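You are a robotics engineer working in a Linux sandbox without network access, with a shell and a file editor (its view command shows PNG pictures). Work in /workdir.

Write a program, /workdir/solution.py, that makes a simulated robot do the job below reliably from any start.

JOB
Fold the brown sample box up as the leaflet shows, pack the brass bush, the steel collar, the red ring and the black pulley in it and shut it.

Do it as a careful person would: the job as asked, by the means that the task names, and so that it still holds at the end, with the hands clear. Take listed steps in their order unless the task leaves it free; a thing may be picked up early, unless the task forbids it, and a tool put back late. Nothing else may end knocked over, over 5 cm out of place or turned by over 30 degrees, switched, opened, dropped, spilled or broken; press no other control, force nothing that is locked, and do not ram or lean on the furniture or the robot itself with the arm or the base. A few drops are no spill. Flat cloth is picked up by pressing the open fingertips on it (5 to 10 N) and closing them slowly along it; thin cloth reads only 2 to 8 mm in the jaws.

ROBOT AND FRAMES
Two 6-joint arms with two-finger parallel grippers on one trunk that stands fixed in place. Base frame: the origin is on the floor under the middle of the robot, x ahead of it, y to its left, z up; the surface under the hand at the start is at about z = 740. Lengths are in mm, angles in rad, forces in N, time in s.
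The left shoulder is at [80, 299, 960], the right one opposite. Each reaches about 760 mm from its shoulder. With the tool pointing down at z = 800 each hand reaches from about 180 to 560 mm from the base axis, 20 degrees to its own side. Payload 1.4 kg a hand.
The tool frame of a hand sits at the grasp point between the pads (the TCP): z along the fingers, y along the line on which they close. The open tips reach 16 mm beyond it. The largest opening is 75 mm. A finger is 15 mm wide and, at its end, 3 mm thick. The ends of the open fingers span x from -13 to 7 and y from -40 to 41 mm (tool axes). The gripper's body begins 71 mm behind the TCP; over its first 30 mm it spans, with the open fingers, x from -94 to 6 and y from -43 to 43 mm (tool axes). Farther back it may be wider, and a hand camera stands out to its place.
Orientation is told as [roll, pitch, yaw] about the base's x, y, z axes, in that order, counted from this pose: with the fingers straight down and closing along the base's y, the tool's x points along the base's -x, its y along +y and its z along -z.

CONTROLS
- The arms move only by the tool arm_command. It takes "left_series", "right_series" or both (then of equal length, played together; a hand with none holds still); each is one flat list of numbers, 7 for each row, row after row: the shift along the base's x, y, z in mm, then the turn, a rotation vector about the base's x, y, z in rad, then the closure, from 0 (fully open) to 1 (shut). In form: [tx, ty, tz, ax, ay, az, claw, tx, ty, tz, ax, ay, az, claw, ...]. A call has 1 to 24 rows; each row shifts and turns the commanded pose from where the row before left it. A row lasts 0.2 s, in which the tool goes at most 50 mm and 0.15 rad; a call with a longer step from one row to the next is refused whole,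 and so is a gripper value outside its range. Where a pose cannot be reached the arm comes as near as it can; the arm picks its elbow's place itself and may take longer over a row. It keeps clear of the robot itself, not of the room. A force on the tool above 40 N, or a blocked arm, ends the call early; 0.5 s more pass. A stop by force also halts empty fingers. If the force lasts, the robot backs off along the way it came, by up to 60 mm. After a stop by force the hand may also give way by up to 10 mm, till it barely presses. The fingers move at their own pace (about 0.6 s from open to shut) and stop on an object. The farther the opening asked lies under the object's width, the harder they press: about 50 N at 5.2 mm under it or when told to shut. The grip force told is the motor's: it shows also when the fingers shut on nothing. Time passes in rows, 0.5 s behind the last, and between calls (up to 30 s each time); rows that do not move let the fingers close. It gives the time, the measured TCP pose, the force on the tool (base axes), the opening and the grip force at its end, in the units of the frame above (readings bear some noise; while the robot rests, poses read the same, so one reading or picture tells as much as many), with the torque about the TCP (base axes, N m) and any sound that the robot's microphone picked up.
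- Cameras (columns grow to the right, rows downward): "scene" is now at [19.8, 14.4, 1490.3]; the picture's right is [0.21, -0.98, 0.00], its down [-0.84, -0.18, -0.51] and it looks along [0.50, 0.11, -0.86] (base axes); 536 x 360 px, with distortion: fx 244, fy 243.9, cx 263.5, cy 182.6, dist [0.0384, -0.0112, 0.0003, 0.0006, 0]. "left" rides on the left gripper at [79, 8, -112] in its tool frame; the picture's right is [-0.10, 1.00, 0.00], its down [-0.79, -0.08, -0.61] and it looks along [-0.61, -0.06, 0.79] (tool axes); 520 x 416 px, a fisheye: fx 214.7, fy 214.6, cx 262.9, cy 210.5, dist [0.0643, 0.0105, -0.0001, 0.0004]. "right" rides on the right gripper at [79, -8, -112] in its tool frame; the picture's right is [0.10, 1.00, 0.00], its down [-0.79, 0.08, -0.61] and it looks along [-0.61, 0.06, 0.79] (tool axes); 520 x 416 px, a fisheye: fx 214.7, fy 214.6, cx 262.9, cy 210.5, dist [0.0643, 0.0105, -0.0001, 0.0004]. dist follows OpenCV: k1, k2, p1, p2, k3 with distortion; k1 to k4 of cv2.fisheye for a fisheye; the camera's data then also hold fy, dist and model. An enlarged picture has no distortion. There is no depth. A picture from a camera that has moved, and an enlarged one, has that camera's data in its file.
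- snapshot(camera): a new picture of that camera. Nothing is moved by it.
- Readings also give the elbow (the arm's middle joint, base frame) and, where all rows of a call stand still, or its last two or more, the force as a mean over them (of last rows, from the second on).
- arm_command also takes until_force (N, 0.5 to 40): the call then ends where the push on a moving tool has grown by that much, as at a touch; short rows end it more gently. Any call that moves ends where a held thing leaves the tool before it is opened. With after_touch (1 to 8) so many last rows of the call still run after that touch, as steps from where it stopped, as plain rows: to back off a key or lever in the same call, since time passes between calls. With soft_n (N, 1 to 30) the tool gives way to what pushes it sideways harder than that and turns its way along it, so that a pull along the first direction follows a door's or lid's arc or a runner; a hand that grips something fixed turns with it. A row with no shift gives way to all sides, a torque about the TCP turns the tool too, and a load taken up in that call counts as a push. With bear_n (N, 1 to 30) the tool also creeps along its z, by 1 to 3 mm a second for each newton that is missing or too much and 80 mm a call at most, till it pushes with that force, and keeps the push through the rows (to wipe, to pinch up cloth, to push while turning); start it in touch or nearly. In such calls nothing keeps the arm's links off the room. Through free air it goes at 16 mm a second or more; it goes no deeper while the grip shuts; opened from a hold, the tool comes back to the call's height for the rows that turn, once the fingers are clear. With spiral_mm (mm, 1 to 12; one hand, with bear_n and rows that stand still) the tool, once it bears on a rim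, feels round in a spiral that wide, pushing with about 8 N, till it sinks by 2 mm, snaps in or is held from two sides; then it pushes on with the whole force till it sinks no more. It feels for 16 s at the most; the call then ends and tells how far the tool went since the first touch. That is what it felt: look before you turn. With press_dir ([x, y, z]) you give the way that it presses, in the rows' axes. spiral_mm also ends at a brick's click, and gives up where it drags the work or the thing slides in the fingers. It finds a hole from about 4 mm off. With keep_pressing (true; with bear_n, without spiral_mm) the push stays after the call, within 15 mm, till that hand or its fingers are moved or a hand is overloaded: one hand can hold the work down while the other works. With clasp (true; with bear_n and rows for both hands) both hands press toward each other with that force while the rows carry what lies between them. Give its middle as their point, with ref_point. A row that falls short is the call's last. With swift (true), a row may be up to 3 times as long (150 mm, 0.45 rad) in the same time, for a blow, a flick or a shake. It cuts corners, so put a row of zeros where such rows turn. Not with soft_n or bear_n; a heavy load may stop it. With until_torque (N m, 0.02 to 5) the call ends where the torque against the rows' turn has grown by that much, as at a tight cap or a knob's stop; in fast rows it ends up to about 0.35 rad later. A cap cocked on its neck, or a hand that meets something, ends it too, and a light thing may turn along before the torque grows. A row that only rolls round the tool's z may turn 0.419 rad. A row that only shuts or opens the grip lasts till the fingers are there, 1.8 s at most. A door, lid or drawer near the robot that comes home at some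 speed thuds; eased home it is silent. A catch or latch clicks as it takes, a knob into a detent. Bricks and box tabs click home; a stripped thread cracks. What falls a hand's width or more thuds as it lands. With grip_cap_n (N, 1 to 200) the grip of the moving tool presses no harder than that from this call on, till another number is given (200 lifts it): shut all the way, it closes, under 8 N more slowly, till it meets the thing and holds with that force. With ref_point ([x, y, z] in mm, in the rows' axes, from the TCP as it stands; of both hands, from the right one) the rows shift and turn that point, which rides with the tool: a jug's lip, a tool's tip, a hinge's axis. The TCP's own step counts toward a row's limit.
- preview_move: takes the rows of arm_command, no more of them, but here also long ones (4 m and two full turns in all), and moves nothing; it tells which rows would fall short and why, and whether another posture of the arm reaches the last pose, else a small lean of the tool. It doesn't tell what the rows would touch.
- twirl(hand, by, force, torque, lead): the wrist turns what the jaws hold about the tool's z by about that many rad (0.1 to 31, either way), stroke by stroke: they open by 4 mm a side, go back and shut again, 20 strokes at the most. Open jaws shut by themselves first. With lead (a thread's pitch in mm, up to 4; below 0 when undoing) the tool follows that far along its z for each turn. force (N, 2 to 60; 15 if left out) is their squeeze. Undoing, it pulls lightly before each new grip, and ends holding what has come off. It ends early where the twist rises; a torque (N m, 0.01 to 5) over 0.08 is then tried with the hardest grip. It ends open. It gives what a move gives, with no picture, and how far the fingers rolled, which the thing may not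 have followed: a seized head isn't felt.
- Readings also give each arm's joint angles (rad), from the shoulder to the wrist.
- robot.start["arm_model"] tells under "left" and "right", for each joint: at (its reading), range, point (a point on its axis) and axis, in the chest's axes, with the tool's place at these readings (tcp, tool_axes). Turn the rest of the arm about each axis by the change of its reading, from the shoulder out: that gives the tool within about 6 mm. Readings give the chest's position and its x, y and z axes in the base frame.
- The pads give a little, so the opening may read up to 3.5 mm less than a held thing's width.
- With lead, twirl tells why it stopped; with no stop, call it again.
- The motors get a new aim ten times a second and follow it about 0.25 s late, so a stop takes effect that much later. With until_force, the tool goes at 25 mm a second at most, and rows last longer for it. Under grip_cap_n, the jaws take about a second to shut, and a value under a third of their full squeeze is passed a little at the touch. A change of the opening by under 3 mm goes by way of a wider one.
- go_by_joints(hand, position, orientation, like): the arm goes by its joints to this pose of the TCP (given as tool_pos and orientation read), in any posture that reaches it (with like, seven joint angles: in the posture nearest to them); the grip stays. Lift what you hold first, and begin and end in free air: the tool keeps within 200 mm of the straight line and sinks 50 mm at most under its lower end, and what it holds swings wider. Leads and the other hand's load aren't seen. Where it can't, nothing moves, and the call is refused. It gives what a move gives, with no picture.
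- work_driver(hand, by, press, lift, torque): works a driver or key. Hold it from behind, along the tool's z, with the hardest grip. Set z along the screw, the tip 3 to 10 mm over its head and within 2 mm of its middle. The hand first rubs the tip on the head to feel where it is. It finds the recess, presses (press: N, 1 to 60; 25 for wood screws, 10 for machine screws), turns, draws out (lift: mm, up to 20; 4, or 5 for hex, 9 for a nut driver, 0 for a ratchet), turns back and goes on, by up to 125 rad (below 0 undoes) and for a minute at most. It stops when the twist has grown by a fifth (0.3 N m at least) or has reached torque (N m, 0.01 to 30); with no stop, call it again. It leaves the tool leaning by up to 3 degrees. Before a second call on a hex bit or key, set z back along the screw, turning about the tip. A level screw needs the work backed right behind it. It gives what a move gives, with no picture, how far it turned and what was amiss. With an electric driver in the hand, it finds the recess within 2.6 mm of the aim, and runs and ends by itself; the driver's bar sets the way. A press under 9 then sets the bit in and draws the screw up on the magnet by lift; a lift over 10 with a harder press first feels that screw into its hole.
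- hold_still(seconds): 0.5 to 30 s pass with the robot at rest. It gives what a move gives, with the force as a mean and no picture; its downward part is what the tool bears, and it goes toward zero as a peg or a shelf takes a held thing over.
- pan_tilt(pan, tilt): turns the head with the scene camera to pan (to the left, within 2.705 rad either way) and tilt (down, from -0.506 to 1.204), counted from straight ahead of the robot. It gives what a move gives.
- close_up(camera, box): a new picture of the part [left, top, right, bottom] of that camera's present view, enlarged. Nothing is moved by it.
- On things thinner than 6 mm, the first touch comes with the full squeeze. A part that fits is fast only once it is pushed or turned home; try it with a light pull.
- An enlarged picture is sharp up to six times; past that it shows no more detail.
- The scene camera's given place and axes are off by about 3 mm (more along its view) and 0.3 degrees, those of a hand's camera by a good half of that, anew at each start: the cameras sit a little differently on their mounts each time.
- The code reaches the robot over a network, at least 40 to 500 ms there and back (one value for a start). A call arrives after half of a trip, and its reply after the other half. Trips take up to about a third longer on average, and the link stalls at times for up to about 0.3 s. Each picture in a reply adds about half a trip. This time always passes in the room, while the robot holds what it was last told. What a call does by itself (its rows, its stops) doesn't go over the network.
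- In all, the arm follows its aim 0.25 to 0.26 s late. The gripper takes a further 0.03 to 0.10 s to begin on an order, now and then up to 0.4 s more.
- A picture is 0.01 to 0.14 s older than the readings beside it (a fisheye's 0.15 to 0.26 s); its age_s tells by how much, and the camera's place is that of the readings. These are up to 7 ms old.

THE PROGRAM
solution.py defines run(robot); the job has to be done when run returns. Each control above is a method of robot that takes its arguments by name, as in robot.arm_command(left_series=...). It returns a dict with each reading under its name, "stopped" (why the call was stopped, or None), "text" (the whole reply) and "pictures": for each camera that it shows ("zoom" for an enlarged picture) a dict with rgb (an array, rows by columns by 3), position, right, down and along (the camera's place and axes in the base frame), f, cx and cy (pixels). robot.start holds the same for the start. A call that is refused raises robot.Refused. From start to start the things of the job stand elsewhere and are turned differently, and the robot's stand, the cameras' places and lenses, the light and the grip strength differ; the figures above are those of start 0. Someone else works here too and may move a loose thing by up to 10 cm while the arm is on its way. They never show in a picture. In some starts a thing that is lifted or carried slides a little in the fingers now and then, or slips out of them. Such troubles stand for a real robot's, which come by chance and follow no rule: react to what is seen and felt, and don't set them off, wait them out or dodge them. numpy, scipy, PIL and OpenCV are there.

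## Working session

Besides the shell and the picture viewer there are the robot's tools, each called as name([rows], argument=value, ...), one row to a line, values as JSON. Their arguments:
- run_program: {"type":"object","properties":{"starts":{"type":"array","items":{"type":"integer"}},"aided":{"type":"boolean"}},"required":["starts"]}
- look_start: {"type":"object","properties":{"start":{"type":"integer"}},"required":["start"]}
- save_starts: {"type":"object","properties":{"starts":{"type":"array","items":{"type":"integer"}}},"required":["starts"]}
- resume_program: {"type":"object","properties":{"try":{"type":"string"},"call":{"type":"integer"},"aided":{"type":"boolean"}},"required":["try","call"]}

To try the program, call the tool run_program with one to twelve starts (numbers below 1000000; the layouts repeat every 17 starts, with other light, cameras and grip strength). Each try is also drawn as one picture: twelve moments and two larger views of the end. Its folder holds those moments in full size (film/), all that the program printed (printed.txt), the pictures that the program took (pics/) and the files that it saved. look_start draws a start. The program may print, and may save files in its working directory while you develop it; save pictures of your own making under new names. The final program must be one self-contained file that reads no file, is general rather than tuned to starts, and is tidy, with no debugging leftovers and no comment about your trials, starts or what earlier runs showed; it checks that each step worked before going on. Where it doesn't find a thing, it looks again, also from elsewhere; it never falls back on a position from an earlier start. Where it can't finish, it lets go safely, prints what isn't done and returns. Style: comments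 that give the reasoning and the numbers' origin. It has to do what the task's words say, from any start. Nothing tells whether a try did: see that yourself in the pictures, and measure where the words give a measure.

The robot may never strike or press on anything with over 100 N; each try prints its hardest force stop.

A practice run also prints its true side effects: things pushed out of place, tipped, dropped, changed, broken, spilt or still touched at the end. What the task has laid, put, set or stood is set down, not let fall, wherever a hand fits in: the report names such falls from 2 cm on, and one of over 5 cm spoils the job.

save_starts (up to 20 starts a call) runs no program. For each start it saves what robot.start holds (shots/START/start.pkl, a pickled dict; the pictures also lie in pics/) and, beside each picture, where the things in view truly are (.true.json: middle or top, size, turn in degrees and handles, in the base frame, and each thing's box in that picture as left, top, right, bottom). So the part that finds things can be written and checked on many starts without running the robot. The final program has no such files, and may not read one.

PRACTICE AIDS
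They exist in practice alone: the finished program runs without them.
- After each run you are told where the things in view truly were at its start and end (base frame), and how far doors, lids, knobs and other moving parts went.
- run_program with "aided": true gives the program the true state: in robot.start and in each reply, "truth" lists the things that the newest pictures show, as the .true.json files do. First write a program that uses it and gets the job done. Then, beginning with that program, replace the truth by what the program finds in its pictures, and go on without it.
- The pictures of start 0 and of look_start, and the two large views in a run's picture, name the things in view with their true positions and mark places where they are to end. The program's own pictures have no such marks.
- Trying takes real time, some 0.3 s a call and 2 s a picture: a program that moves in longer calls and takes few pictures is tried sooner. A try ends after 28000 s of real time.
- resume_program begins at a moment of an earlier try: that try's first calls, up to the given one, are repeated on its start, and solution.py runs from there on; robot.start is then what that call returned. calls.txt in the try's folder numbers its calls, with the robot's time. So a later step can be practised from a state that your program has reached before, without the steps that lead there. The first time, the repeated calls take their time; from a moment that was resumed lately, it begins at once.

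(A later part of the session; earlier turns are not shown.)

```bash
cd /workdir/dev; cat steps.py
```

```text
from rig import *

# ---------------------------------------------------------------- folding

KEPT, MOST = 0.56, 77.0   # a crease keeps this share of a fold held for some seconds, and at most this angle
CREASE_MOMENT = 250.0     # N mm that a long crease resists with


def polar(r, degrees):
    return r * np.array([np.cos(rad(degrees)), np.sin(rad(degrees))])


class Crease:
    """The upright plane across a crease whose parent lies on the bench, and a gripper that closes within it.

    Points are (outward, up) from the crease. The gripper's tilt is in degrees, body inward positive. The hand
    camera is on the side `camera` along the crease, and the body may be pitched that way to gain reach.
    """

    def __init__(self, rig, name, camera, along=0, pitch=0):
        panel, (R, t) = PANELS[name], rig.box.frames()['floor']
        self.out, self.axis, self.width = R @ panel.out, R @ panel.axis, panel.width
        x = self.axis * np.sign(self.axis @ camera)
        self.origin = R @ panel.at + t + along * x
        self.upright = turn(np.cross(Z, x), rad(pitch)) @ np.c_[x, np.cross(-Z, x), -Z]
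        self.outer = np.sign(self.upright[:, 1] @ self.out)
        self.corner = 6 * min(1, pitch / 5)

    def point(self, outward, up):
        return self.origin + outward * self.out + up * Z

    def way(self, outward, up):
        return outward * self.out + up * Z

    def tool(self, tilt):
        return turn(self.axis, rad(tilt)) @ self.upright

    def tip(self, outward):
        """The lowest corner of a fingertip that is so far outward of the gripper's middle."""
        return np.array([self.corner, self.outer * outward, 16])


class Folder:
    def __init__(self, rig):
        self.rig, self.box = rig, rig.box
        self.held_down = False

    def find_box(self):
        rig, box = self.rig, self.box
        views = [box.view(rig.reply['pictures']['scene'], 'scene')]
        box.search(views[0], (410, 0), 240, rad(np.arange(0, 360, 8)))
        box.fit(views[0], (6, 4, 3, 2))
        for hand in HANDS:
            views.append(box.view(rig.reply['pictures'][hand], hand, rig.joints(hand)))
            box.fit(views[-1])
        lid_right = np.cos(box.pose[2]) < 0
        self.lead, self.rear = HANDS if lid_right else HANDS[::-1]
        self.far, self.near = '-+' if lid_right else '+-'
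        grid = np.mgrid[150:500:2, -800:801:8, :1].transpose(1, 2, 3, 0)[:, :, 0] + TABLE * Z
        bench = np.array([np.nan_to_num(view.sample(view.tint, view.project(grid))) < -0.18 for view in views])
        self.edge = grid[np.argmax(bench[0][:, 50:151].mean(1) > 0.25), 0, 0]
        self.ends = grid[0, bench.any(0)[85:].mean(0) > 0.5, 1][[0, -1]]
        self.station = np.array([max(self.edge + 88, 385.), 125 if lid_right else -125, np.pi if lid_right else 0])

    @staticmethod
    def own(hand):
        return Y if hand == 'left' else -Y

    def on_box(self, u, v, z, pose=None):
        pose = self.box.pose if pose is None else pose
        return np.array([*pose[:2], TABLE]) + turn(Z, pose[2]) @ [u, v, z]

    def park(self, *hands):
        self.rig.move({h: self.rig.route(h, 290 * X + 320 * self.own(h) + 900 * Z, DOWN, clear=130) for h in hands})

    def gap(self):
        """Shift and turn from the box's place to the station."""
        gap = self.station - self.box.pose
        return np.r_[gap[:2], (gap[2] + np.pi) % (2 * np.pi) - np.pi]

    def drag(self):
        rig, box = self.rig, self.box
        u = np.clip((390 - box.pose[0]) / np.cos(box.pose[2]), -55, 55) * (box.angles['side' + self.near] < 15)
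        # The hand cameras point at the robot and would meet its body from fingertips nearer than x = 295.
        spots = {h: next(((u, v) for v in row if self.on_box(u, v, 0)[0] > 295), (u, row[-1])) for h, row in (
            (self.lead, (-140, -105) if box.angles['front'] < 15 else (25,)), (self.rear, (230, 200, 170)))}
        tools = {h: leaning(0, 25, 90 * self.own(h)[1]) for h in HANDS}

        def aims(z, pose=None, force=None):
            return {h: rig.aim(h, self.on_box(*spots[h], z, pose), tools[h], force=force and force(h)) for h in HANDS}

        for _ in range(3):
            before = box.pose.copy()
            rig.move({h: rig.route(h, self.on_box(*spots[h], 30), tools[h], opening=0) for h in HANDS})
            for h in (self.lead, self.rear):
                rig.learn_lag(h)
                rig.look(h)
            if np.hypot(*(box.pose - before)[:2]) < 20:
                break
        rig.move({h: [a] for h, a in aims(12).items()}, step=12)
        rig.move({h: [a] for h, a in aims(3, force=lambda h: -6 * Z).items()}, step=4)
        for _ in range(3):
            start, gap = box.pose.copy(), self.gap()
            if np.hypot(*gap[:2]) < 9 and abs(gap[2]) < 0.035:
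                break
            before = sum(rig.where(h)[0] for h in HANDS), rig.where('left')[0] - rig.where('right')[0]
            way = [aims(3, start + gap * k, lambda h: 3.3 * unit(self.on_box(*spots[h], 0, self.station)
                                                                 - self.on_box(*spots[h], 0)) - 6 * Z)
                   for k in np.linspace(0, 1, 5)]
            rig.move({h: [a[h] for a in way] for h in HANDS}, step=15)
            line = rig.where('left')[0] - rig.where('right')[0]
            spin = np.arctan2(np.cross(before[1], line)[2], before[1] @ line)
            middle = sum(rig.where(h)[0] for h in HANDS) / 2
            centre = middle + turn(Z, spin) @ (self.on_box(0, 0, 0) - before[0] / 2)
            box.forget(np.arange(3), [*centre[:2], start[2] + spin], [6, 6, 0.03])
            rig.look(self.lead)
        rig.move({h: [aims(3, force=lambda h: -3 * Z)[h], aims(50)[h]] for h in HANDS}, step=15)
        box.loosen(15, 0.03)

    def across(self, hand, name, poses, along=0):
        """The way of standing over a crease that reaches all (outward, up, tilt) with the least pitch."""
        lengthwise = name[-1] in '+-'
        # At the front the fingers' broad backs have to clear the ears, which takes some pitch.
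        pitches = (0, 10, 20, 30, 38)[2 * (name == 'inner'):]
        # The box wanders by a centimetre or so under the hand, and may be brought back to the station.
        for shifts, spare in (([-12 * X, 12 * X, self.gap() * [1, 1, 0]], 0.06), ([-4 * X, 4 * X], 0.06),
                              ([0 * X], 0.04), ([0 * X], 0.01)):
            for pitch in pitches:
                how = dict(camera=self.own(hand) if lengthwise else -X, along=along, pitch=pitch)
                c = Crease(self.rig, name, **how)
                if self.rig.reaches(hand, ((c.point(r, z) + shift, c.tool(tilt))
                                           for r, z, tilt in poses for shift in shifts), spare):
                    return how
        raise Trouble(f'the {hand} hand does not reach the {name}')

    def bend(self, name):
        angles = self.box.angles
        return angles[name] + (angles['top'] if name == 'inner' else 0)

    @staticmethod
    def span(name):
        """From the crease to the free edge; the inner wall is taken between its tabs."""
        return 47 if name == 'inner' else PANELS[name].width

    def expect(self, name, angle, spread=10):
        if name == 'inner':
            # Of the two creases beside the narrow top strip, the inner one takes nearly all of a fold.
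            self.box.set_angle('top', angle / 8, 3)
            angle *= 7 / 8
        self.box.set_angle(name, angle, spread)
        self.box.loosen(5, 0.03)

    def roll(self, hand, name, along=0, tilts=(16, 48), goal=44):
        """Fold a panel up with one hand: one fingertip holds the parent down, the other pad squeezes the
        panel's edge, and the hand rocks over the first tip. Each stroke starts from what the last one left."""
        rig, rest, width = self.rig, max(0, self.bend(name)), self.span(name)
        flat = rest < 4
        if flat:
            # The pad has only the card's 3 mm to bite on: it takes a hard squeeze, and a short stroke.
            inside, strokes, tilt, press, squeeze = min(66 - width, 22), 1, tilts[0], 23, 15 - 2 * (name == 'inner')
        else:
            inside, strokes, tilt, press, squeeze = 5 + 6 * (name == 'inner'), 3, tilts[1], 13, 12
        opening = inside + width + 9
        hover = polar(width, rest)[1] + 22
        how = self.across(hand, name, [(20, max(hover, 60), -3), (20, 0, -3), (-5, 10, tilt)], along)
        c = Crease(rig, name, **how)
        rig.travel(hand, c.point(-inside, hover), c.tool(-3), c.tip(-opening / 2), opening)
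        rig.look(hand)
        if abs(self.bend(name) - rest) > 6 or flat and self.bend(name) > 6:
            return
        c = Crease(rig, name, **how)

        def on_tip(a, w, press=0, moment=0, up=1.5, opening=None):
            return rig.aim(hand, c.point(-inside, up), c.tool(a), c.tip(-w / 2), -press * Z, moment * c.axis, opening)

        def squeezed(a):
            """Opening and fold at a tilt, with the edge sticking to the pad."""
            meets = np.arcsin(min(1, (inside * np.sin(rad(a)) + polar(width, rest)[1] + 3) / width))
            return inside * np.cos(rad(a)) + width * np.cos(meets), a + deg(meets)

        rig.settle(hand, c.point(-inside, 10), c.tool(-3), c.tip(-opening / 2))
        rig.move({hand: [on_tip(-3, opening, 4, -100)]}, step=3)
        for _ in range(strokes):
            span = squeezed(-3)[0]
            rig.move({hand: [on_tip(-3, opening, 8, -100)]}, step=20)
            # A moment brings the outer tip down on the bench too; it is eased till that tip slides to the edge.
            for moment in (-650, -300, 0, 250) if flat else (-100,):
                rig.move({hand: [on_tip(-3, span, min(press, 20), moment)]}, step=20)
                rig.grip(hand, span - 8 if flat else 0, grip_cap_n=10)
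                rig.report(hand, name, 'shut')
                if rig.width(hand) < span + 2:
                    break
            if rig.width(hand) < 15:
                rest = max(rest, goal + 5)
                break
            way = [on_tip(-3, span, press, max(moment, -200) * flat, opening=0)] * (1 + 2 * flat)
            way += [on_tip(a, squeezed(a)[0], press, CREASE_MOMENT) for a in np.linspace(0, tilt, 5)[1:]]
            try:
                rig.move({hand: way}, step=15, spin=0.05 if flat else 0.1, grip_cap_n=squeeze)
                rig.wait(1.5 if flat else 2)
            except Trouble:
                break
            rig.report(hand, name, 'held')
            slipped = rig.width(hand) < 15
            rest = max(rest, KEPT * squeezed(tilt * (0.5 if slipped and flat else 1))[1] - 3)
            rig.move({hand: [on_tip(tilt, rig.width(hand), 8, CREASE_MOMENT / 2),
                             on_tip(0.8 * tilt, opening, 8, opening=opening)]}, step=25)
            if rest > goal:
                break
        rig.grip(hand, opening)
        rig.move({hand: [on_tip(0.3 * tilt, opening, up=12), on_tip(0, opening, up=60)]}, step=25)
        self.expect(name, rest)
        rig.look(hand)

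    def take_hold(self, hand, name, how, tilt):
        """Straddle a raised panel and shut on it, which brings it into line with the fingers.
        Returns how far from the crease the fingertips hold it; None if a close look finds it too low."""
        rig, width = self.rig, self.span(name)

        def plan():
            level, out = polar(width, 90 + tilt - self.bend(name))
            r = max(level - 19, 12, (out + 8) * np.tan(rad(-tilt)))
            return level, r, r * out / level - 12, out + 6

        def pose(r, out):
            c = Crease(rig, name, **how)
            return c.point(*(polar(r, 90 + tilt) + polar(out, tilt))), c.tool(tilt), c.tip(0)

        level, r, inner, outer = plan()
        opening = outer - inner + 4
        rig.travel(hand, *pose(level + 20, outer - opening / 2), opening)
        rig.look(hand)
        level, r, inner, outer = plan()
        if level - r < 9:
            return None
        middle = outer - opening / 2
        rig.settle(hand, *pose(level + 5, middle), tries=1)
        rig.move({hand: [rig.aim(hand, *pose(r, middle))]}, step=8)
        # The edge rises as the panel comes into line and takes the pad along: shut by steps, and rise with it.
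        rise = 0.6 * (width - level)
        rig.push(hand, [rig.aim(hand, *pose(r + rise * k ** 2, middle * (1 - k)), opening=opening * (1 - k) + 4 * k)
                        for k in np.linspace(0, 1, 7)[1:]], step=8)
        rig.report(hand, name, 'caught')
        rig.push(hand, [(*rig.sent[hand], 0)])
        rig.report(hand, name, 'pinched')
        if not 1 < rig.width(hand) < 6:
            raise Trouble(f'the {name} is not flat between the fingers')
        return r + rise

    def overfold(self, hand, name, along=0, top=139):
        rig = self.rig
        # The wrist bends only so far away from the robot. Where it runs out, the box is drawn nearer meanwhile.
        for nearer in (0, 15, 30, 45):
            try:
                how = self.across(hand, name, [(25, 60, 0), (nearer - 15, 15, top - 90)], along)
                break
            except Trouble:
                if nearer == 45 or name[-1] != self.near:
                    raise
        r = self.take_hold(hand, name, how, 0)
        if r is None:
            return
        # Held by a panel, the box goes where the hand goes: back to the station, if it has wandered.
        self.box.forget(np.arange(3), self.box.pose + self.gap(), [4, 4, 0.02])
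        c = Crease(rig, name, **how)

        def at(angle, load, r=r):
            point = c.point(*polar(r, angle)) + nearer * (angle - 90) / (top - 90) * c.out
            return rig.aim(hand, point, c.tool(angle - 90), c.tip(0), -4 * load * Z, CREASE_MOMENT * load * c.axis)

        rig.push(hand, [at(90, 0)], step=6, spin=0.04)
        rig.move({hand: [at(a, 1) for a in np.linspace(90, top, 4)]}, step=15, spin=0.1)
        rig.wait(3)
        rig.report(hand, name, 'over')
        rig.move({hand: [at(110, 0.6), at(90, 0.3)]}, step=20)
        rig.grip(hand, 40)
        rig.move({hand: [at(90, 0, 70)]}, step=20)
        self.expect(name, MOST)
        rig.look(hand)

    def stand_up(self, hand, name, along=0):
        for _ in range(8):
            if self.bend(name) > 72:
                return
            (self.roll if self.bend(name) < 38 else self.overfold)(hand, name, along)
        raise Trouble(f'the {name} does not stay up')

    def raise_front(self):
        rig, hand = self.rig, self.lead
        how = self.across(hand, 'inner', [(45, 25, -45), (-60, 75, 35), (-35, 47, 45)])
        for _ in range(8):
            if self.bend('inner') < 17:
                self.roll(hand, 'inner', 0, (36, 40), 20)
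            elif r := self.take_hold(hand, 'inner', how, -45):
                break
        else:
            raise Trouble('the inner wall does not come up')
        c = Crease(rig, 'front', **how)

        def at(front, top, inner, force=0, heading=0, r=r):
            place = polar(48.5, front) + polar(6, front + top) + polar(r, front + top + inner)
            return rig.aim(hand, c.point(*place), c.tool(front + top + inner - 90), c.tip(0),
                           c.way(*polar(force, heading)), -55 * (force > 0) * c.axis)

        rig.move({hand: [at(f, 14, 31 - f / 8, 5, f + 90) for f in np.linspace(8, 66, 6)]}, step=15)
        rig.report(hand, 'front', 'up r%.0f' % r)
        rig.wait(2)
        # The two creases beside the top strip would share a fold by chance. A push along the front wall, which
        # the wall bears as a strut, loads the outer one more, so that it takes all. The hand keeps its tilt
        # while it lays the wall back, and learns on the way how hard the wall pushes up against it.
        extra = 2
        for front, strut in ((64, 15), (52, 14), (40, 13), (28, 11), (17, 10), (15, 10)):
            force = polar(-strut, front) + polar(9.5 - front / 10 + extra, front - 90)
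            rig.move({hand: [at(front, 120 - front, 18, np.hypot(*force), deg(np.arctan2(force[1], force[0])))] * 2},
                     step=8, spin=0.1)
            crease = rig.where(hand, TIP + r * Z)[0] - c.point(*polar(6, 120))
            reached = deg(np.arctan2(crease[2], crease @ c.out))
            rig.report(hand, 'front', 'top %.0f %.0f %.1f' % (front, reached, extra))
            extra += np.clip(0.15 * (reached - front), -1.5, 1.5)
        rig.wait(3)
        rig.report(hand, 'front', 'top held')
        rig.move({hand: [at(22, 85, 15, 4, 240), at(30, 62, 14)]}, step=12)
        rig.grip(hand, 45)
        rig.move({hand: [at(30, 62, 14, r=75)]}, step=20)
        self.believe(front=(30, 10), top=(62, 10), inner=(12, 2))
        rig.look(hand)

    def believe(self, **angles):
        for name, (angle, spread) in angles.items():
            self.box.set_angle(name, angle, spread)
        self.box.loosen(5, 0.03)

    def roll_in(self):
        """Roll the inner wall in over the front ears. One fingertip leads it; the other keeps the front upright."""
        rig, hand = self.rig, self.lead
        how = self.across(hand, 'front', [(75, 70, -30), (10, 55, -30), (-3, 5, 0)])
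        wide = polar(62, -30)

        def on_wall(front, bend):
            heading = front + bend
            return polar(48.5, front) + polar(6, heading - 15) + polar(32, heading) + polar(1.5, heading - 90)

        def span(inner, outer, inward, down):
            line = np.subtract(outer, inner)
            opening, tilt = np.hypot(*line), deg(np.arctan2(line[1], line[0]))
            return rig.aim(hand, c.point(*inner), c.tool(tilt), c.tip(-opening / 2), c.way(-inward, -down),
                           inward * line[1] * (opening < 50) * c.axis, opening)

        def lead(*way):
            """Through (inner tip, outer tip, inward force, downward force); tells where the two tips are then."""
            rig.push(hand, [span(*p) for p in way], step=6, spin=0.08)
            tips = [(rig.where(hand, c.tip(s * rig.width(hand) / 2))[0] - c.origin) @ np.c_[c.out, Z] for s in (-1, 1)]
            rig.report(hand, 'front', '%s %s %s' % (np.round(np.r_[way[-1]]), tips[0].round(), tips[1].round()))
            return tips

        c = Crease(rig, 'front', **how)
        rig.travel(hand, c.point(*on_wall(self.box.angles['front'] - 12, self.bend('inner'))), c.tool(-30), c.tip(-31), 62, 130)
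        rig.look(hand)
        c, front = Crease(rig, 'front', **how), self.box.angles['front']
        lead(*[(on_wall(f, bend), on_wall(f, bend) + wide, *polar(1 + (f - front) / 15, f + bend - 75))
               for f, bend in np.linspace((front, self.bend('inner') + 4), (74, 96), 5)])
        # The sides lean out, so the ears' corners stand some 6 mm too high. Pressing on them rights the sides.
        lead(((-29, 52), (-29, 52) + wide, 1.5, 6))
        lead(((-29, 48), (-29, 48) + wide, 0.5, 12))
        lead(*[((-30, 48), outer, 1 + k, 9 - k) for k, outer in enumerate(((16, 23), (9, 26), (2, 29)))])
        # That has dragged the ears far in, where they prop the wall up. Each time it is eased they spring back.
        inward = 4
        for load in (10, 12, 13, 14, 16, 18, 20):
            for lift in (0, 3, 6):
                inner, outer = lead(((-28, 57 + lift), (2, 35 + lift), inward, 0.5))
                inward = np.clip(inward + 0.35 * (outer[0] - 1.5), 2, 8)
                if inner[1] > 55.5:
                    break
            if lead(((-30, 46), (2, 28), inward - 1, load))[0][1] < 39:
                break
        else:
            raise Trouble('the inner wall does not go down over the ears')
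        arc = [(-5, 49.5) + polar(31, 180 + dip) + polar(1.5, 90 + dip) for dip in (30, 42, 55)]
        lead(*[(tip, (3, min(26, tip[1])), 1.5, 4) for tip in arc])
        for _ in range(4):
            load = 4
            for _ in range(4):
                above = lead(((-24, 12), (4, 12), 0, load))[0][1] - 13
                load += np.clip(0.4 * above, -4, 3)
                if abs(above) < 3.5:
                    break
            if self.seat_tabs(c):
                break
        else:
            raise Trouble('the tabs do not click into their slots')
        rig.push(hand, [rig.aim(hand, c.point(-3, 90), c.tool(0))], step=20)
        for name in ('front', 'side+', 'side-', 'front ear+', 'front ear-'):
            self.box.set_angle(name, 89.5, 1)
        self.believe(top=(80, 1), inner=(100, 1))
        rig.look(hand)

    def seat_tabs(self, c):
        """Squeeze the foot of the double wall shut, then slide the pads down it under a lighter squeeze."""
        rig, hand, clicks = self.rig, self.lead, self.rig.clicks
        rig.push(hand, [rig.aim(hand, c.point(-3, 12), c.tool(0), opening=0)], step=5)
        rig.push(hand, [(*rig.sent[hand], 0)])
        rig.report(hand, 'front', 'low %s' % ((rig.where(hand)[0] - c.origin) @ np.c_[c.out, Z]).round())
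        place = rig.where(hand)[0]
        for force in (8, 20, 26, 30, 33):
            if rig.clicks > clicks or rig.width(hand) > 11:
                break
            rig.push(hand, [rig.aim(hand, place, c.tool(0), force=-force * Z)], step=8, grip_cap_n=20)
            rig.wait(1)
            rig.report(hand, 'front', 'drag %d %.1f' % (force, (rig.where(hand)[0] - c.origin)[2]))
        rig.push(hand, [rig.aim(hand, rig.where(hand)[0], c.tool(0), force=-2 * Z)], step=15)
        rig.push(hand, [rig.aim(hand, c.point(-8, 14), c.tool(0), opening=28)], step=3, grip_cap_n=200)
        return rig.clicks > clicks

    def hold_down(self, v=240, force=16):
        rig, hand = self.rig, self.rear
        if self.held_down:
            return
        R = leaning(0, 25, 90 * self.own(hand)[1])
        rig.travel(hand, self.on_box(0, v, 30), R, opening=0)
        rig.look(hand)
        spot = self.on_box(0, v, 3)
        rig.move({hand: [rig.aim(hand, spot + 9 * Z, R)]}, step=12)
        rig.move({hand: [rig.aim(hand, spot, R, force=-4 * Z)]}, step=4)
        rig.move({hand: [rig.aim(hand, spot, R, force=-force * Z)]}, step=12)
        self.held_down = True

    def let_go(self, hand):
        self.held_down = False
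        point, R = self.rig.where(hand)
        self.rig.move({hand: [self.rig.aim(hand, point, R, force=-3 * Z), self.rig.aim(hand, point + 40 * Z, R)]},
                      step=20)

    def fold_ear(self, hand, name, top=138):
        """Pinch an ear from above and turn it about its crease. A push would only lean the side wall over."""
        rig, ear, side = self.rig, PANELS[name], PANELS[name].parent
        sign = np.sign(ear.at[0])

        def grasp(angle, lean=90, up=0):
            """Fingertips 18 mm down the ear and 35 mm from its crease; the camera swings by the robot's side."""
            R, t = self.box.frames(**{name: angle, side: lean})[name]
            x = unit(R @ ear.out * [1, 1, 0]) * (1 if name[-1] == self.far else -1)
            point = R @ [sign * 119.5, ear.at[1] + 35 * ear.out[1], 0] + t + up * Z
            return point, turn(Z, rad(10 * twist * (angle < 10))) @ np.c_[x, np.cross(-Z, x), -Z]

        twist = np.sign((self.box.frames()[name][0] @ ear.axis)[2])
        start, lean = self.box.angles[name], self.box.angles[side]
        rig.travel(hand, *grasp(start, lean, 45), opening=40, clear=80)
        rig.look(hand)
        start, lean = self.box.angles[name], self.box.angles[side]
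        rig.settle(hand, *grasp(start, lean, 26), tries=1)
        rig.move({hand: [rig.aim(hand, *grasp(start, lean))]}, step=10)
        rig.move({hand: [rig.aim(hand, *grasp(max(start, 10)), opening=0)]}, step=4)
        rig.grip(hand, 0)
        rig.report(hand, name, 'pinched')
        if rig.width(hand) < 1:
            raise Trouble(f'the {name} is not between the fingers')
        rig.move({hand: [rig.aim(hand, *grasp(a)) for a in np.linspace(max(start, 10), top, 10)]}, step=12)
        rig.report(hand, name, 'turned')
        rig.wait(2.5)
        rig.report(hand, name, 'held')
        rig.move({hand: [rig.aim(hand, *grasp(a)) for a in np.linspace(top, 80, 4)]}, step=15)
        rig.grip(hand, 30)
        rig.move({hand: [rig.aim(hand, *grasp(80, 85, 50))]}, step=15)
        self.box.set_angle(name, MOST, 6)
        self.box.set_angle(side, lean, 4)
        self.box.loosen(4, 0.03)
        rig.look(hand)

    def over_floor(self, swung):
        """The lead hand's tool over the floor: at 0 it closes along the back crease with its camera to the front,
        at 1 it has swung round a quarter turn and leans out of the lid's way."""
        front = deg(self.box.pose[2]) - 90
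        side = self.own(self.lead)[1]
        return (turn(Y, rad(-12 * swung)) @ leaning(front - 180 + side * 90 * swung, 15 + 25 * swung, front))

    def hold_ears(self):
        """The back ears spring out over the back wall and would wedge it. The lead hand's open fingers draw both
        in, and their tips then stand on the floor, which holds the box down as well."""
        rig, hand = self.rig, self.lead
        rig.travel(hand, self.on_box(0, 108, 70), self.over_floor(0), opening=75, clear=80)
        rig.look(hand)
        R = self.over_floor(0)
        rig.settle(hand, self.on_box(0, 110, 50), R, tries=1)
        rig.settle(hand, self.on_box(0, 110, 13 + 33 * np.tan(rad(self.box.angles['back']))), R, tries=1)
        rig.settle(hand, self.on_box(0, 52, 13), R)
        rig.report(hand, 'lid', 'drawn')
        spot = self.on_box(0, 52, 3)
        rig.move({hand: [rig.aim(hand, spot, R, force=-4 * Z)]}, step=4)
        rig.move({hand: [rig.aim(hand, spot, R, force=-12 * Z)]}, step=10)

    def lift_lid(self):
        rig, hand = self.rig, self.rear
        how = self.across(hand, 'flap', [(0, 25, 0), (-60, 140, 25)])
        r = self.take_hold(hand, 'flap', how, 0)
        c = Crease(rig, 'back', **how)

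        def at(back, lid, flap, outward=0, up=0, r=r):
            place = polar(48.5, back) + polar(143, back + lid) + polar(r, back + lid + flap)
            return rig.aim(hand, c.point(*place), c.tool(back + lid + flap - 90), c.tip(0), c.way(outward, up))

        rig.push(hand, [at(0, 0, 90, 2, -6)], step=8)
        self.hold_ears()
        for b, l, f in ((3, 3, 85), (12, 8, 78), (22, 10, 74), (33, 10, 72)):
            rig.move({hand: [at(b, l, f, *(polar(2, b + l) + polar(2, b + l + 90)))]}, step=12, spin=0.1)
            rig.report(hand, 'lid', 'lift %d' % b)
        rig.wait(2)
        rig.move({hand: [at(22, 6, 76), at(14, 3, 80)]}, step=15)
        rig.grip(hand, 40)
        rig.move({hand: [at(14, 3, 80, r=70)]}, step=20)
        self.believe(back=(13, 5), lid=(4, 4), **{'back ear' + k: (112, 6) for k in '+-'})
        rig.look(hand)

    def on_lid(self, c, back, lid, r=128, off=0, force=0):
        """Aim for the rear hand's shut fingertips on the lid's outer face, r from its crease."""
        place = polar(48.5, back) + polar(r, back + lid) + polar(3 + off, back + lid - 90)
        # Under a low lid the fingers' sloping back carries its corner, so the tips stay that much below it.
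        place += polar((143 - r) * np.tan(rad(max(0, 50 - back - lid))), back + lid - 90)
        return c.point(*place), c.tool(-50), TIP, c.way(*polar(force, back + lid + 80))

    def raise_back(self):
        rig, hand = self.rig, self.rear
        c, back, lid = Crease(rig, 'back', -X), self.box.angles['back'], self.box.angles['lid']
        if back + lid < 8:
            raise Trouble('the lid does not stay off the bench')
        corner = polar(48.5, back) + polar(143, back + lid)
        rig.travel(hand, c.point(*(corner + [30, -10])), c.tool(-50), opening=0, clear=corner[1] + 60)
        rig.move({hand: [rig.aim(hand, *self.on_lid(c, back, lid, off=3))]}, step=12)
        for b in np.linspace(back, 48, 4)[1:]:
            rig.move({hand: [rig.aim(hand, *self.on_lid(c, b, lid + 6, force=2))]}, step=15)
            rig.report(hand, 'lid', 'up %.0f' % b)
        lead = self.lead
        spot = rig.where(lead)[0]
        rig.move({lead: [rig.aim(lead, spot, self.over_floor(0), force=-10 * Z, opening=0)]})
        rig.grip(lead, 0)
        rig.move({lead: [rig.aim(lead, spot, self.over_floor(k), force=-10 * Z) for k in np.linspace(0, 1, 7)]})
        rig.report(lead, 'lid', 'swung')
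        for b in (60, 72, 84):
            rig.move({hand: [rig.aim(hand, *self.on_lid(c, b, lid + 8, force=2))]}, step=15)
            rig.report(hand, 'lid', 'up %.0f' % b)
        rig.wait(2)
        rig.move({hand: [rig.aim(hand, *self.on_lid(c, b, lid, off=off)) for b, off in ((75, 0), (60, 0), (45, 10), (42, 40))]},
                 step=25)
        self.believe(back=(40, 6), lid=(1, 2), **{'back ear' + k: (85, 3) for k in '+-'})
        self.park(hand)
        rig.look('scene')

    def centre_box(self):
        """The lead hand, still on the floor, slides the box to where both hands reach into it, and lets go."""
        rig, hand = self.rig, self.lead
        point, R = rig.where(hand)
        shift = np.r_[self.station[0] - self.box.pose[0], -self.box.pose[1], 0]
        rig.move({hand: [rig.aim(hand, point + k * shift, R, force=2.5 * unit(shift) - 7 * Z) for k in (0, 0.5, 1)]}, step=15)
        self.box.forget(np.arange(2), self.box.pose[:2] + (rig.where(hand)[0] - point)[:2], [5, 5])
        self.box.loosen(0, 0.08)
        self.let_go(hand)
        self.park(hand)
        rig.look('scene')
```

```bash
cd /workdir/dev; cat parts.py
```

```text
from steps import *

# ---------------------------------------------------------------- packing

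UPRIGHT = 10   # degrees that the hand leans toward its camera when it sets a part into the box


class Packer(Folder):
    def __init__(self, rig):
        super().__init__(rig)
        self.places, self.phantoms = {}, []

    def packed(self, name):
        return name in self.places and self.places[name][2] > TABLE + 1

    def others(self, name):
        return [place for other, place in self.places.items() if other != name]

    def sighting(self, view, name, centre, reach, ruled_out=()):
        """Where a picture shows a part, on the bench or, where `centre` lies on it, on the box's floor;
        and by how much it is surer of that than it has to be."""
        rig, taken = self.rig, [*self.others(name), *ruled_out]
        for hand in HANDS:
            # A hand camera is a black lump of the pulley's size.
            ray = rig.where(hand, np.array([88, 0, -120.]))[0] - view.eye
            if hand != view.camera and ray[2] < 0:
                taken += [view.eye + ray * (z - view.eye[2]) / ray[2] * [1, 1, 0] + Z * (TABLE - view.eye[2])
                          for z in (TABLE - 10, TABLE + 30)]
        place, sure = find_part(view, name, centre, reach, taken)
        rig.say('%s %s %.2f' % (name, view.camera, sure))
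        # In the box the walls and the other parts hide a good share of the rim.
        return place, sure - (0.6 if centre[2] > TABLE + 1 else 0.78)

    def spot_part(self, view, name, centre, reach):
        place, surplus = self.sighting(view, name, centre, reach)
        if surplus > 0:
            self.places[name] = place
        self.rig.note_part(name, place if surplus > 0 else None, view.camera)
        return surplus > 0

    def survey(self, names):
        """Find parts with the hands drawn back; for those that are hidden, look from other places too."""
        rig, best = self.rig, {name: 0 for name in names}
        for name in names:
            self.places.pop(name, None)
        for x, y, lean in ((340, 300, 40), (290, 320, 0), (340, 180, 40), (340, 400, 30)):
            rig.move({h: rig.route(h, x * X + y * self.own(h) + 920 * Z, leaning(0, lean, 180), opening=75, clear=175)
                      for h in HANDS}, grip_cap_n=200)
            for camera in ('scene', *HANDS):
                view = rig.picture(camera)
                self.box.follow(view)
                centre = (self.edge + 230) * X + (0 if camera == 'scene' else 290 * self.own(camera)) + TABLE * Z
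                for name in names:
                    if best[name] < 0.15:
                        place, surplus = self.sighting(view, name, centre, (240, 620 if camera == 'scene' else 340),
                                                       [place for other, place in self.phantoms if other == name])
                        if surplus > best[name]:
                            self.places[name], best[name] = place, surplus
                            rig.note_part(name, place, camera)
                if min(best.values()) > 0.15:
                    break
            if lean == 0 and self.box.angles['front'] > 80:
                view = self.peer_in()
                for name in names:
                    if name not in self.places:
                        self.spot_part(view, name, self.on_box(0, 0, CARD), (70, 55))
            if all(name in self.places for name in names):
                return
        self.phantoms = []
        raise Trouble('not found: ' + ', '.join(name for name in names if name not in self.places))

    def peer_in(self):
        """A picture from straight over the open box."""
        rig, hand = self.rig, self.lead
        side = self.own(hand)
        rig.travel(hand, self.on_box(0, 0, 75) - 45 * side, leaning(-90 * side[1], 15, 90 * side[1]), opening=75, clear=130)
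        view = rig.picture(hand)
        self.box.follow(view)
        return view

    @staticmethod
    def hand_for(place):
        return 'left' if place[1] > 0 else 'right'

    def crowding(self, name, place, R):
        """By how many mm the open gripper, as a row of balls, would run into the card, the other parts, the
        leaflet at the back of the bench, the robot's plate or the wall beside the bench."""
        y = PARTS[name][0] + 12
        balls = np.array([(0, y, 8, 8), (0, -y, 8, 8), (-12, y + 9, -25, 20), (-12, -y - 9, -25, 20), (-20, 28, -68, 30),
                          (-20, -28, -68, 30), (-70, 0, -75, 32), (84, 0, -112, 26)])
        at, size = place + (balls[:, :3] - TIP) @ R.T, balls[:, 3]
        card = np.concatenate([PANELS[n].face @ A.T + t for n, (A, t) in self.box.frames().items()])
        things = np.array([place + 1000 * Z, *card[card[:, 2] > TABLE + 10]])
        gaps = [cKDTree(things).query(at)[0] - 5, at[:, 0] - 180, at[:, 1] - self.ends[0] + 30,
                np.where(at[:, 2] > TABLE + 45, self.edge + 335 + 0.3 * (at[:, 2] - TABLE) - at[:, 0], 99)]
        gaps += [np.linalg.norm(at - other - 4 * Z, axis=1) - 25 for other in self.others(name)]
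        return (size - np.array(gaps)).clip(0).max(1).sum()

    def approach(self, name, place, leans=(UPRIGHT, 20, 30, 40, 48)):
        """The lean and the tool's axes for a part at a place: as upright, and as straight out from the arm's
        foot, as reach and room allow. Also tells what it lacks in room."""
        hand = self.hand_for(place)
        out = place - self.rig.chains[hand].point[0]
        heading, options = deg(np.arctan2(out[1], out[0])), []
        for lean in leans:
            for swing in (0, 30, -30, 60, -60, 90, -90):
                R = leaning(heading + swing, lean, heading + swing + 180)
                crowding = self.crowding(name, place, R)
                options.append((crowding + lean / 2 + abs(swing) / 30 + 30 * (lean > 40), lean, R, crowding))
        for _, lean, R, crowding in sorted(options, key=lambda option: option[0]):
            if self.rig.reaches(hand, [(place, R), (place + 60 * Z, R)]):
                return lean, R, crowding
        return None, None, np.inf

    def in_the_way(self):
        """Points that the blank passes on its way to the station, and where the hands work at its two ends."""
        blank = np.concatenate([np.r_[p.rim, p.face[::4]] for p in PANELS.values()])
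        poses = [self.box.pose + k * self.gap() for k in np.linspace(0, 1, 9)]
        ends = [self.on_box(u, v, 0, self.station) for u in (-45, 0, 45) for v in (-215, 350)]
        return np.concatenate([blank @ turn(Z, pose[2]).T + [*pose[:2], TABLE] for pose in poses] + [ends])

    def handy(self, name, place, busy):
        """Whether a part can wait at this place till it is packed: out of the work, and beyond the raised lid."""
        lean, _, crowding = self.approach(name, place) if abs(place[1]) > 315 else (None, None, 0)
        return lean == UPRIGHT and crowding < 6 and np.linalg.norm(busy - place, axis=1).min() > 58

    def waiting_place(self, name, hand, lean, busy):
        """The nearest handy place on a hand's side of the bench, and the tool's axes for it."""
        side = self.own(hand)
        grid = [x * X + y * side + TABLE * Z for x in np.arange(self.edge + 60, 500, 20) for y in range(345, 540, 15)]
        for place in sorted(grid, key=lambda place: np.linalg.norm(place[:2] - [380, 350 * side[1]])):
            if (self.ends[0] + 60 < place[1] < self.ends[1] - 60 and np.linalg.norm(busy - place, axis=1).min() > 70
                    and all(np.linalg.norm(other - place) > 85 for other in self.others(name))
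                    and self.handy(name, place, busy)):
                _, R, crowding = self.approach(name, place, [lean])
                if crowding < 10:
                    return place, R
        raise Trouble(f'there is no room to set the {name} aside')

    def clearance(self, hand):
        """How high a hand carries its fingertips: over the parts, the walls, or the raised lid."""
        return 55 if self.box.angles['front'] < 80 else 85 if hand == self.lead else 175

    def pick(self, name):
        """Take a part from the bench; returns the hand and its lean."""
        rig, (radius, _, level, width) = self.rig, PARTS[name]
        for _ in range(5):
            place = self.places[name]
            hand, (lean, R, _) = self.hand_for(place), self.approach(name, place)
            if self.packed(name) or lean is None:
                raise Trouble(f'the {name} is out of reach')
            at = TIP + lean / 12 * X
            rig.travel(hand, place + 50 * Z, R, at, min(75, 2 * radius + 24), self.clearance(hand))
            view = rig.picture(hand)
            if not self.spot_part(view, name, place, (130, 130)):
                self.phantoms.append((name, place))
                raise Trouble(f'the {name} is not where it was')
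            if np.linalg.norm(self.places[name] - place) < 15:
                break
        else:
            raise Trouble(f'the {name} keeps moving')
        # Touching the bench beside the part tells the fingertips' true height.
        place = self.places[name]
        rig.settle(hand, place + 27 * Z, R, at, tries=1)
        rig.move({hand: [rig.aim(hand, place + 11 * Z, R, at)]}, step=8)
        rig.move({hand: [rig.aim(hand, place, R, at, -3.5 * Z)]}, step=4)
        ground = rig.where(hand, at)[0][2] - TABLE
        rig.report(hand, name, 'ground %.1f' % ground)
        if ground > 19:
            raise Trouble(f'the fingers have landed on the {name}')
        # By as much as the bench is higher than the hand took it to be, the part is up its line of sight.
        place = place + (view.eye - place) * ground / (view.eye[2] - TABLE)
        rig.settle(hand, place + level * Z, R, at)
        rig.grip(hand, 0)
        rig.report(hand, name, 'gripped')
        if not width - 6 < rig.width(hand) < 2 * radius + 3:
            raise Trouble(f'the {name} is not between the fingers')
        return hand, lean

    def put(self, hand, name, place, R, lean):
        """Lower the held part till it stands, let go of it and see where it is."""
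        rig, at, place = self.rig, TIP + lean / 12 * X, place + PARTS[name][2] * Z
        if rig.width(hand) < 15:
            raise Trouble(f'the {name} has slipped out')
        rig.settle(hand, place + 28 * Z, R, at, tries=1)
        rig.move({hand: [rig.aim(hand, place + 11 * Z, R, at)]}, step=8)
        rig.move({hand: [rig.aim(hand, place, R, at, -4 * Z)]}, step=4)
        rig.report(hand, name, 'set %.1f' % (rig.where(hand, at)[0] - place)[2])
        opening = rig.width(hand) + 12
        rig.push(hand, [rig.aim(hand, place, R, at, -1 * Z), rig.aim(hand, place, R, at, opening=opening)], step=8)
        rig.move({hand: [rig.aim(hand, place + 25 * Z, R, at), rig.aim(hand, place + 70 * Z, R, at)] }, step=15)
        self.places[name] = place - PARTS[name][2] * Z
        rig.wait(0.5)
        if not self.spot_part(rig.picture(hand), name, self.places[name], (30, 30)):
            raise Trouble(f'the {name} is not where it was put')

    def set_aside(self, name, hand, lean, busy):
        place, R = self.waiting_place(name, hand, lean, busy)
        self.rig.travel(hand, place + 45 * Z, R, clear=min(self.clearance(hand), 85))
        self.put(hand, name, place, R, lean)

    def recover(self):
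        """After a mishap with a part: set down whatever is held, open the hands and draw them up."""
        rig = self.rig
        for hand in HANDS:
            point, R = rig.where(hand)
            if rig.opening[hand] < 5 and rig.width(hand) > 15:
                try:
                    rig.move({hand: [rig.aim(hand, point * [1, 1, 0] + TABLE * Z, R, force=-2 * Z)]}, step=5, until_force=12)
                except Trouble:
                    pass
                rig.grip(hand, min(75, rig.width(hand) + 12))
            if point[2] < TABLE + 80 and rig.width(hand) > 15:
                rig.push(hand, [rig.aim(hand, point * [1, 1, 0] + (TABLE + 80) * Z, R)], step=15)

    def clear_bench(self):
        """Move the parts that lie in the blank's way, or too far out to be packed in one go, to handy places."""
        self.survey(PARTS)
        for _ in range(10):
            busy = self.in_the_way()
            awkward = [name for name, place in self.places.items() if not self.handy(name, place, busy)]
            if not awkward:
                return
            name = min(awkward, key=lambda name: self.places[name][0])
            try:
                self.set_aside(name, *self.pick(name), busy)
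            except Trouble as trouble:
                self.rig.say(trouble)
                self.recover()
                self.survey([name])
        raise Trouble('the parts cannot be cleared out of the way')

    def berth(self, name, hand):
        """The free place on the box's floor, in the hand's own row if it can be, that leaves the most room."""
        row = -31 if hand == self.lead else 31
        spots = [(u, v) for v in (row, -row) for u in (33, -33)] + [(u, v) for u in range(-44, 45, 11) for v in (-40, 0, 40)]
        for room in (58, 50, 0):
            for u, v in spots:
                if all(np.linalg.norm(other - self.on_box(u, v, CARD)) > room for other in self.others(name)):
                    return u, v

    def stow(self, name, hand):
        rig, (u, v) = self.rig, self.berth(name, hand)

        def tool():
            yaw = deg(self.box.pose[2]) % 180 - 180 * (deg(self.box.pose[2]) % 180 > 90) - 90 * self.own(hand)[1]
            return leaning(yaw, UPRIGHT, yaw + 180)

        if hand == self.rear:
            rig.travel(hand, self.on_box(u, 170, 175), tool(), clear=175)
        rig.travel(hand, self.on_box(u, v, 85), tool(), clear=85)
        rig.look(hand)
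        rig.settle(hand, self.on_box(u, v, 65), tool(), tries=1)
        self.put(hand, name, self.on_box(u, v, CARD), tool(), UPRIGHT)

    def pack(self):
        rig = self.rig
        for _ in range(16):
            loose = [name for name in PARTS if not self.packed(name)]
            if not loose:
                return
            name = min(loose, key=lambda name: (self.hand_for(self.places[name]) == self.rear, self.places[name][0]))
            try:
                hand, lean = self.pick(name)
                if lean == UPRIGHT:
                    self.stow(name, hand)
                    self.withdraw(hand)
                else:
                    self.set_aside(name, hand, lean, self.on_box(0, 0, 0)[None])
            except Trouble as trouble:
                rig.say(trouble)
                self.recover()
                self.survey([name])
        raise Trouble('not packed: ' + ', '.join(loose))

    def withdraw(self, hand):
        rig = self.rig
        if hand == self.rear:
            rig.move({hand: [rig.aim(hand, self.on_box(0, 170, 175), rig.where(hand)[1])]})
        else:
            self.park(hand)
```

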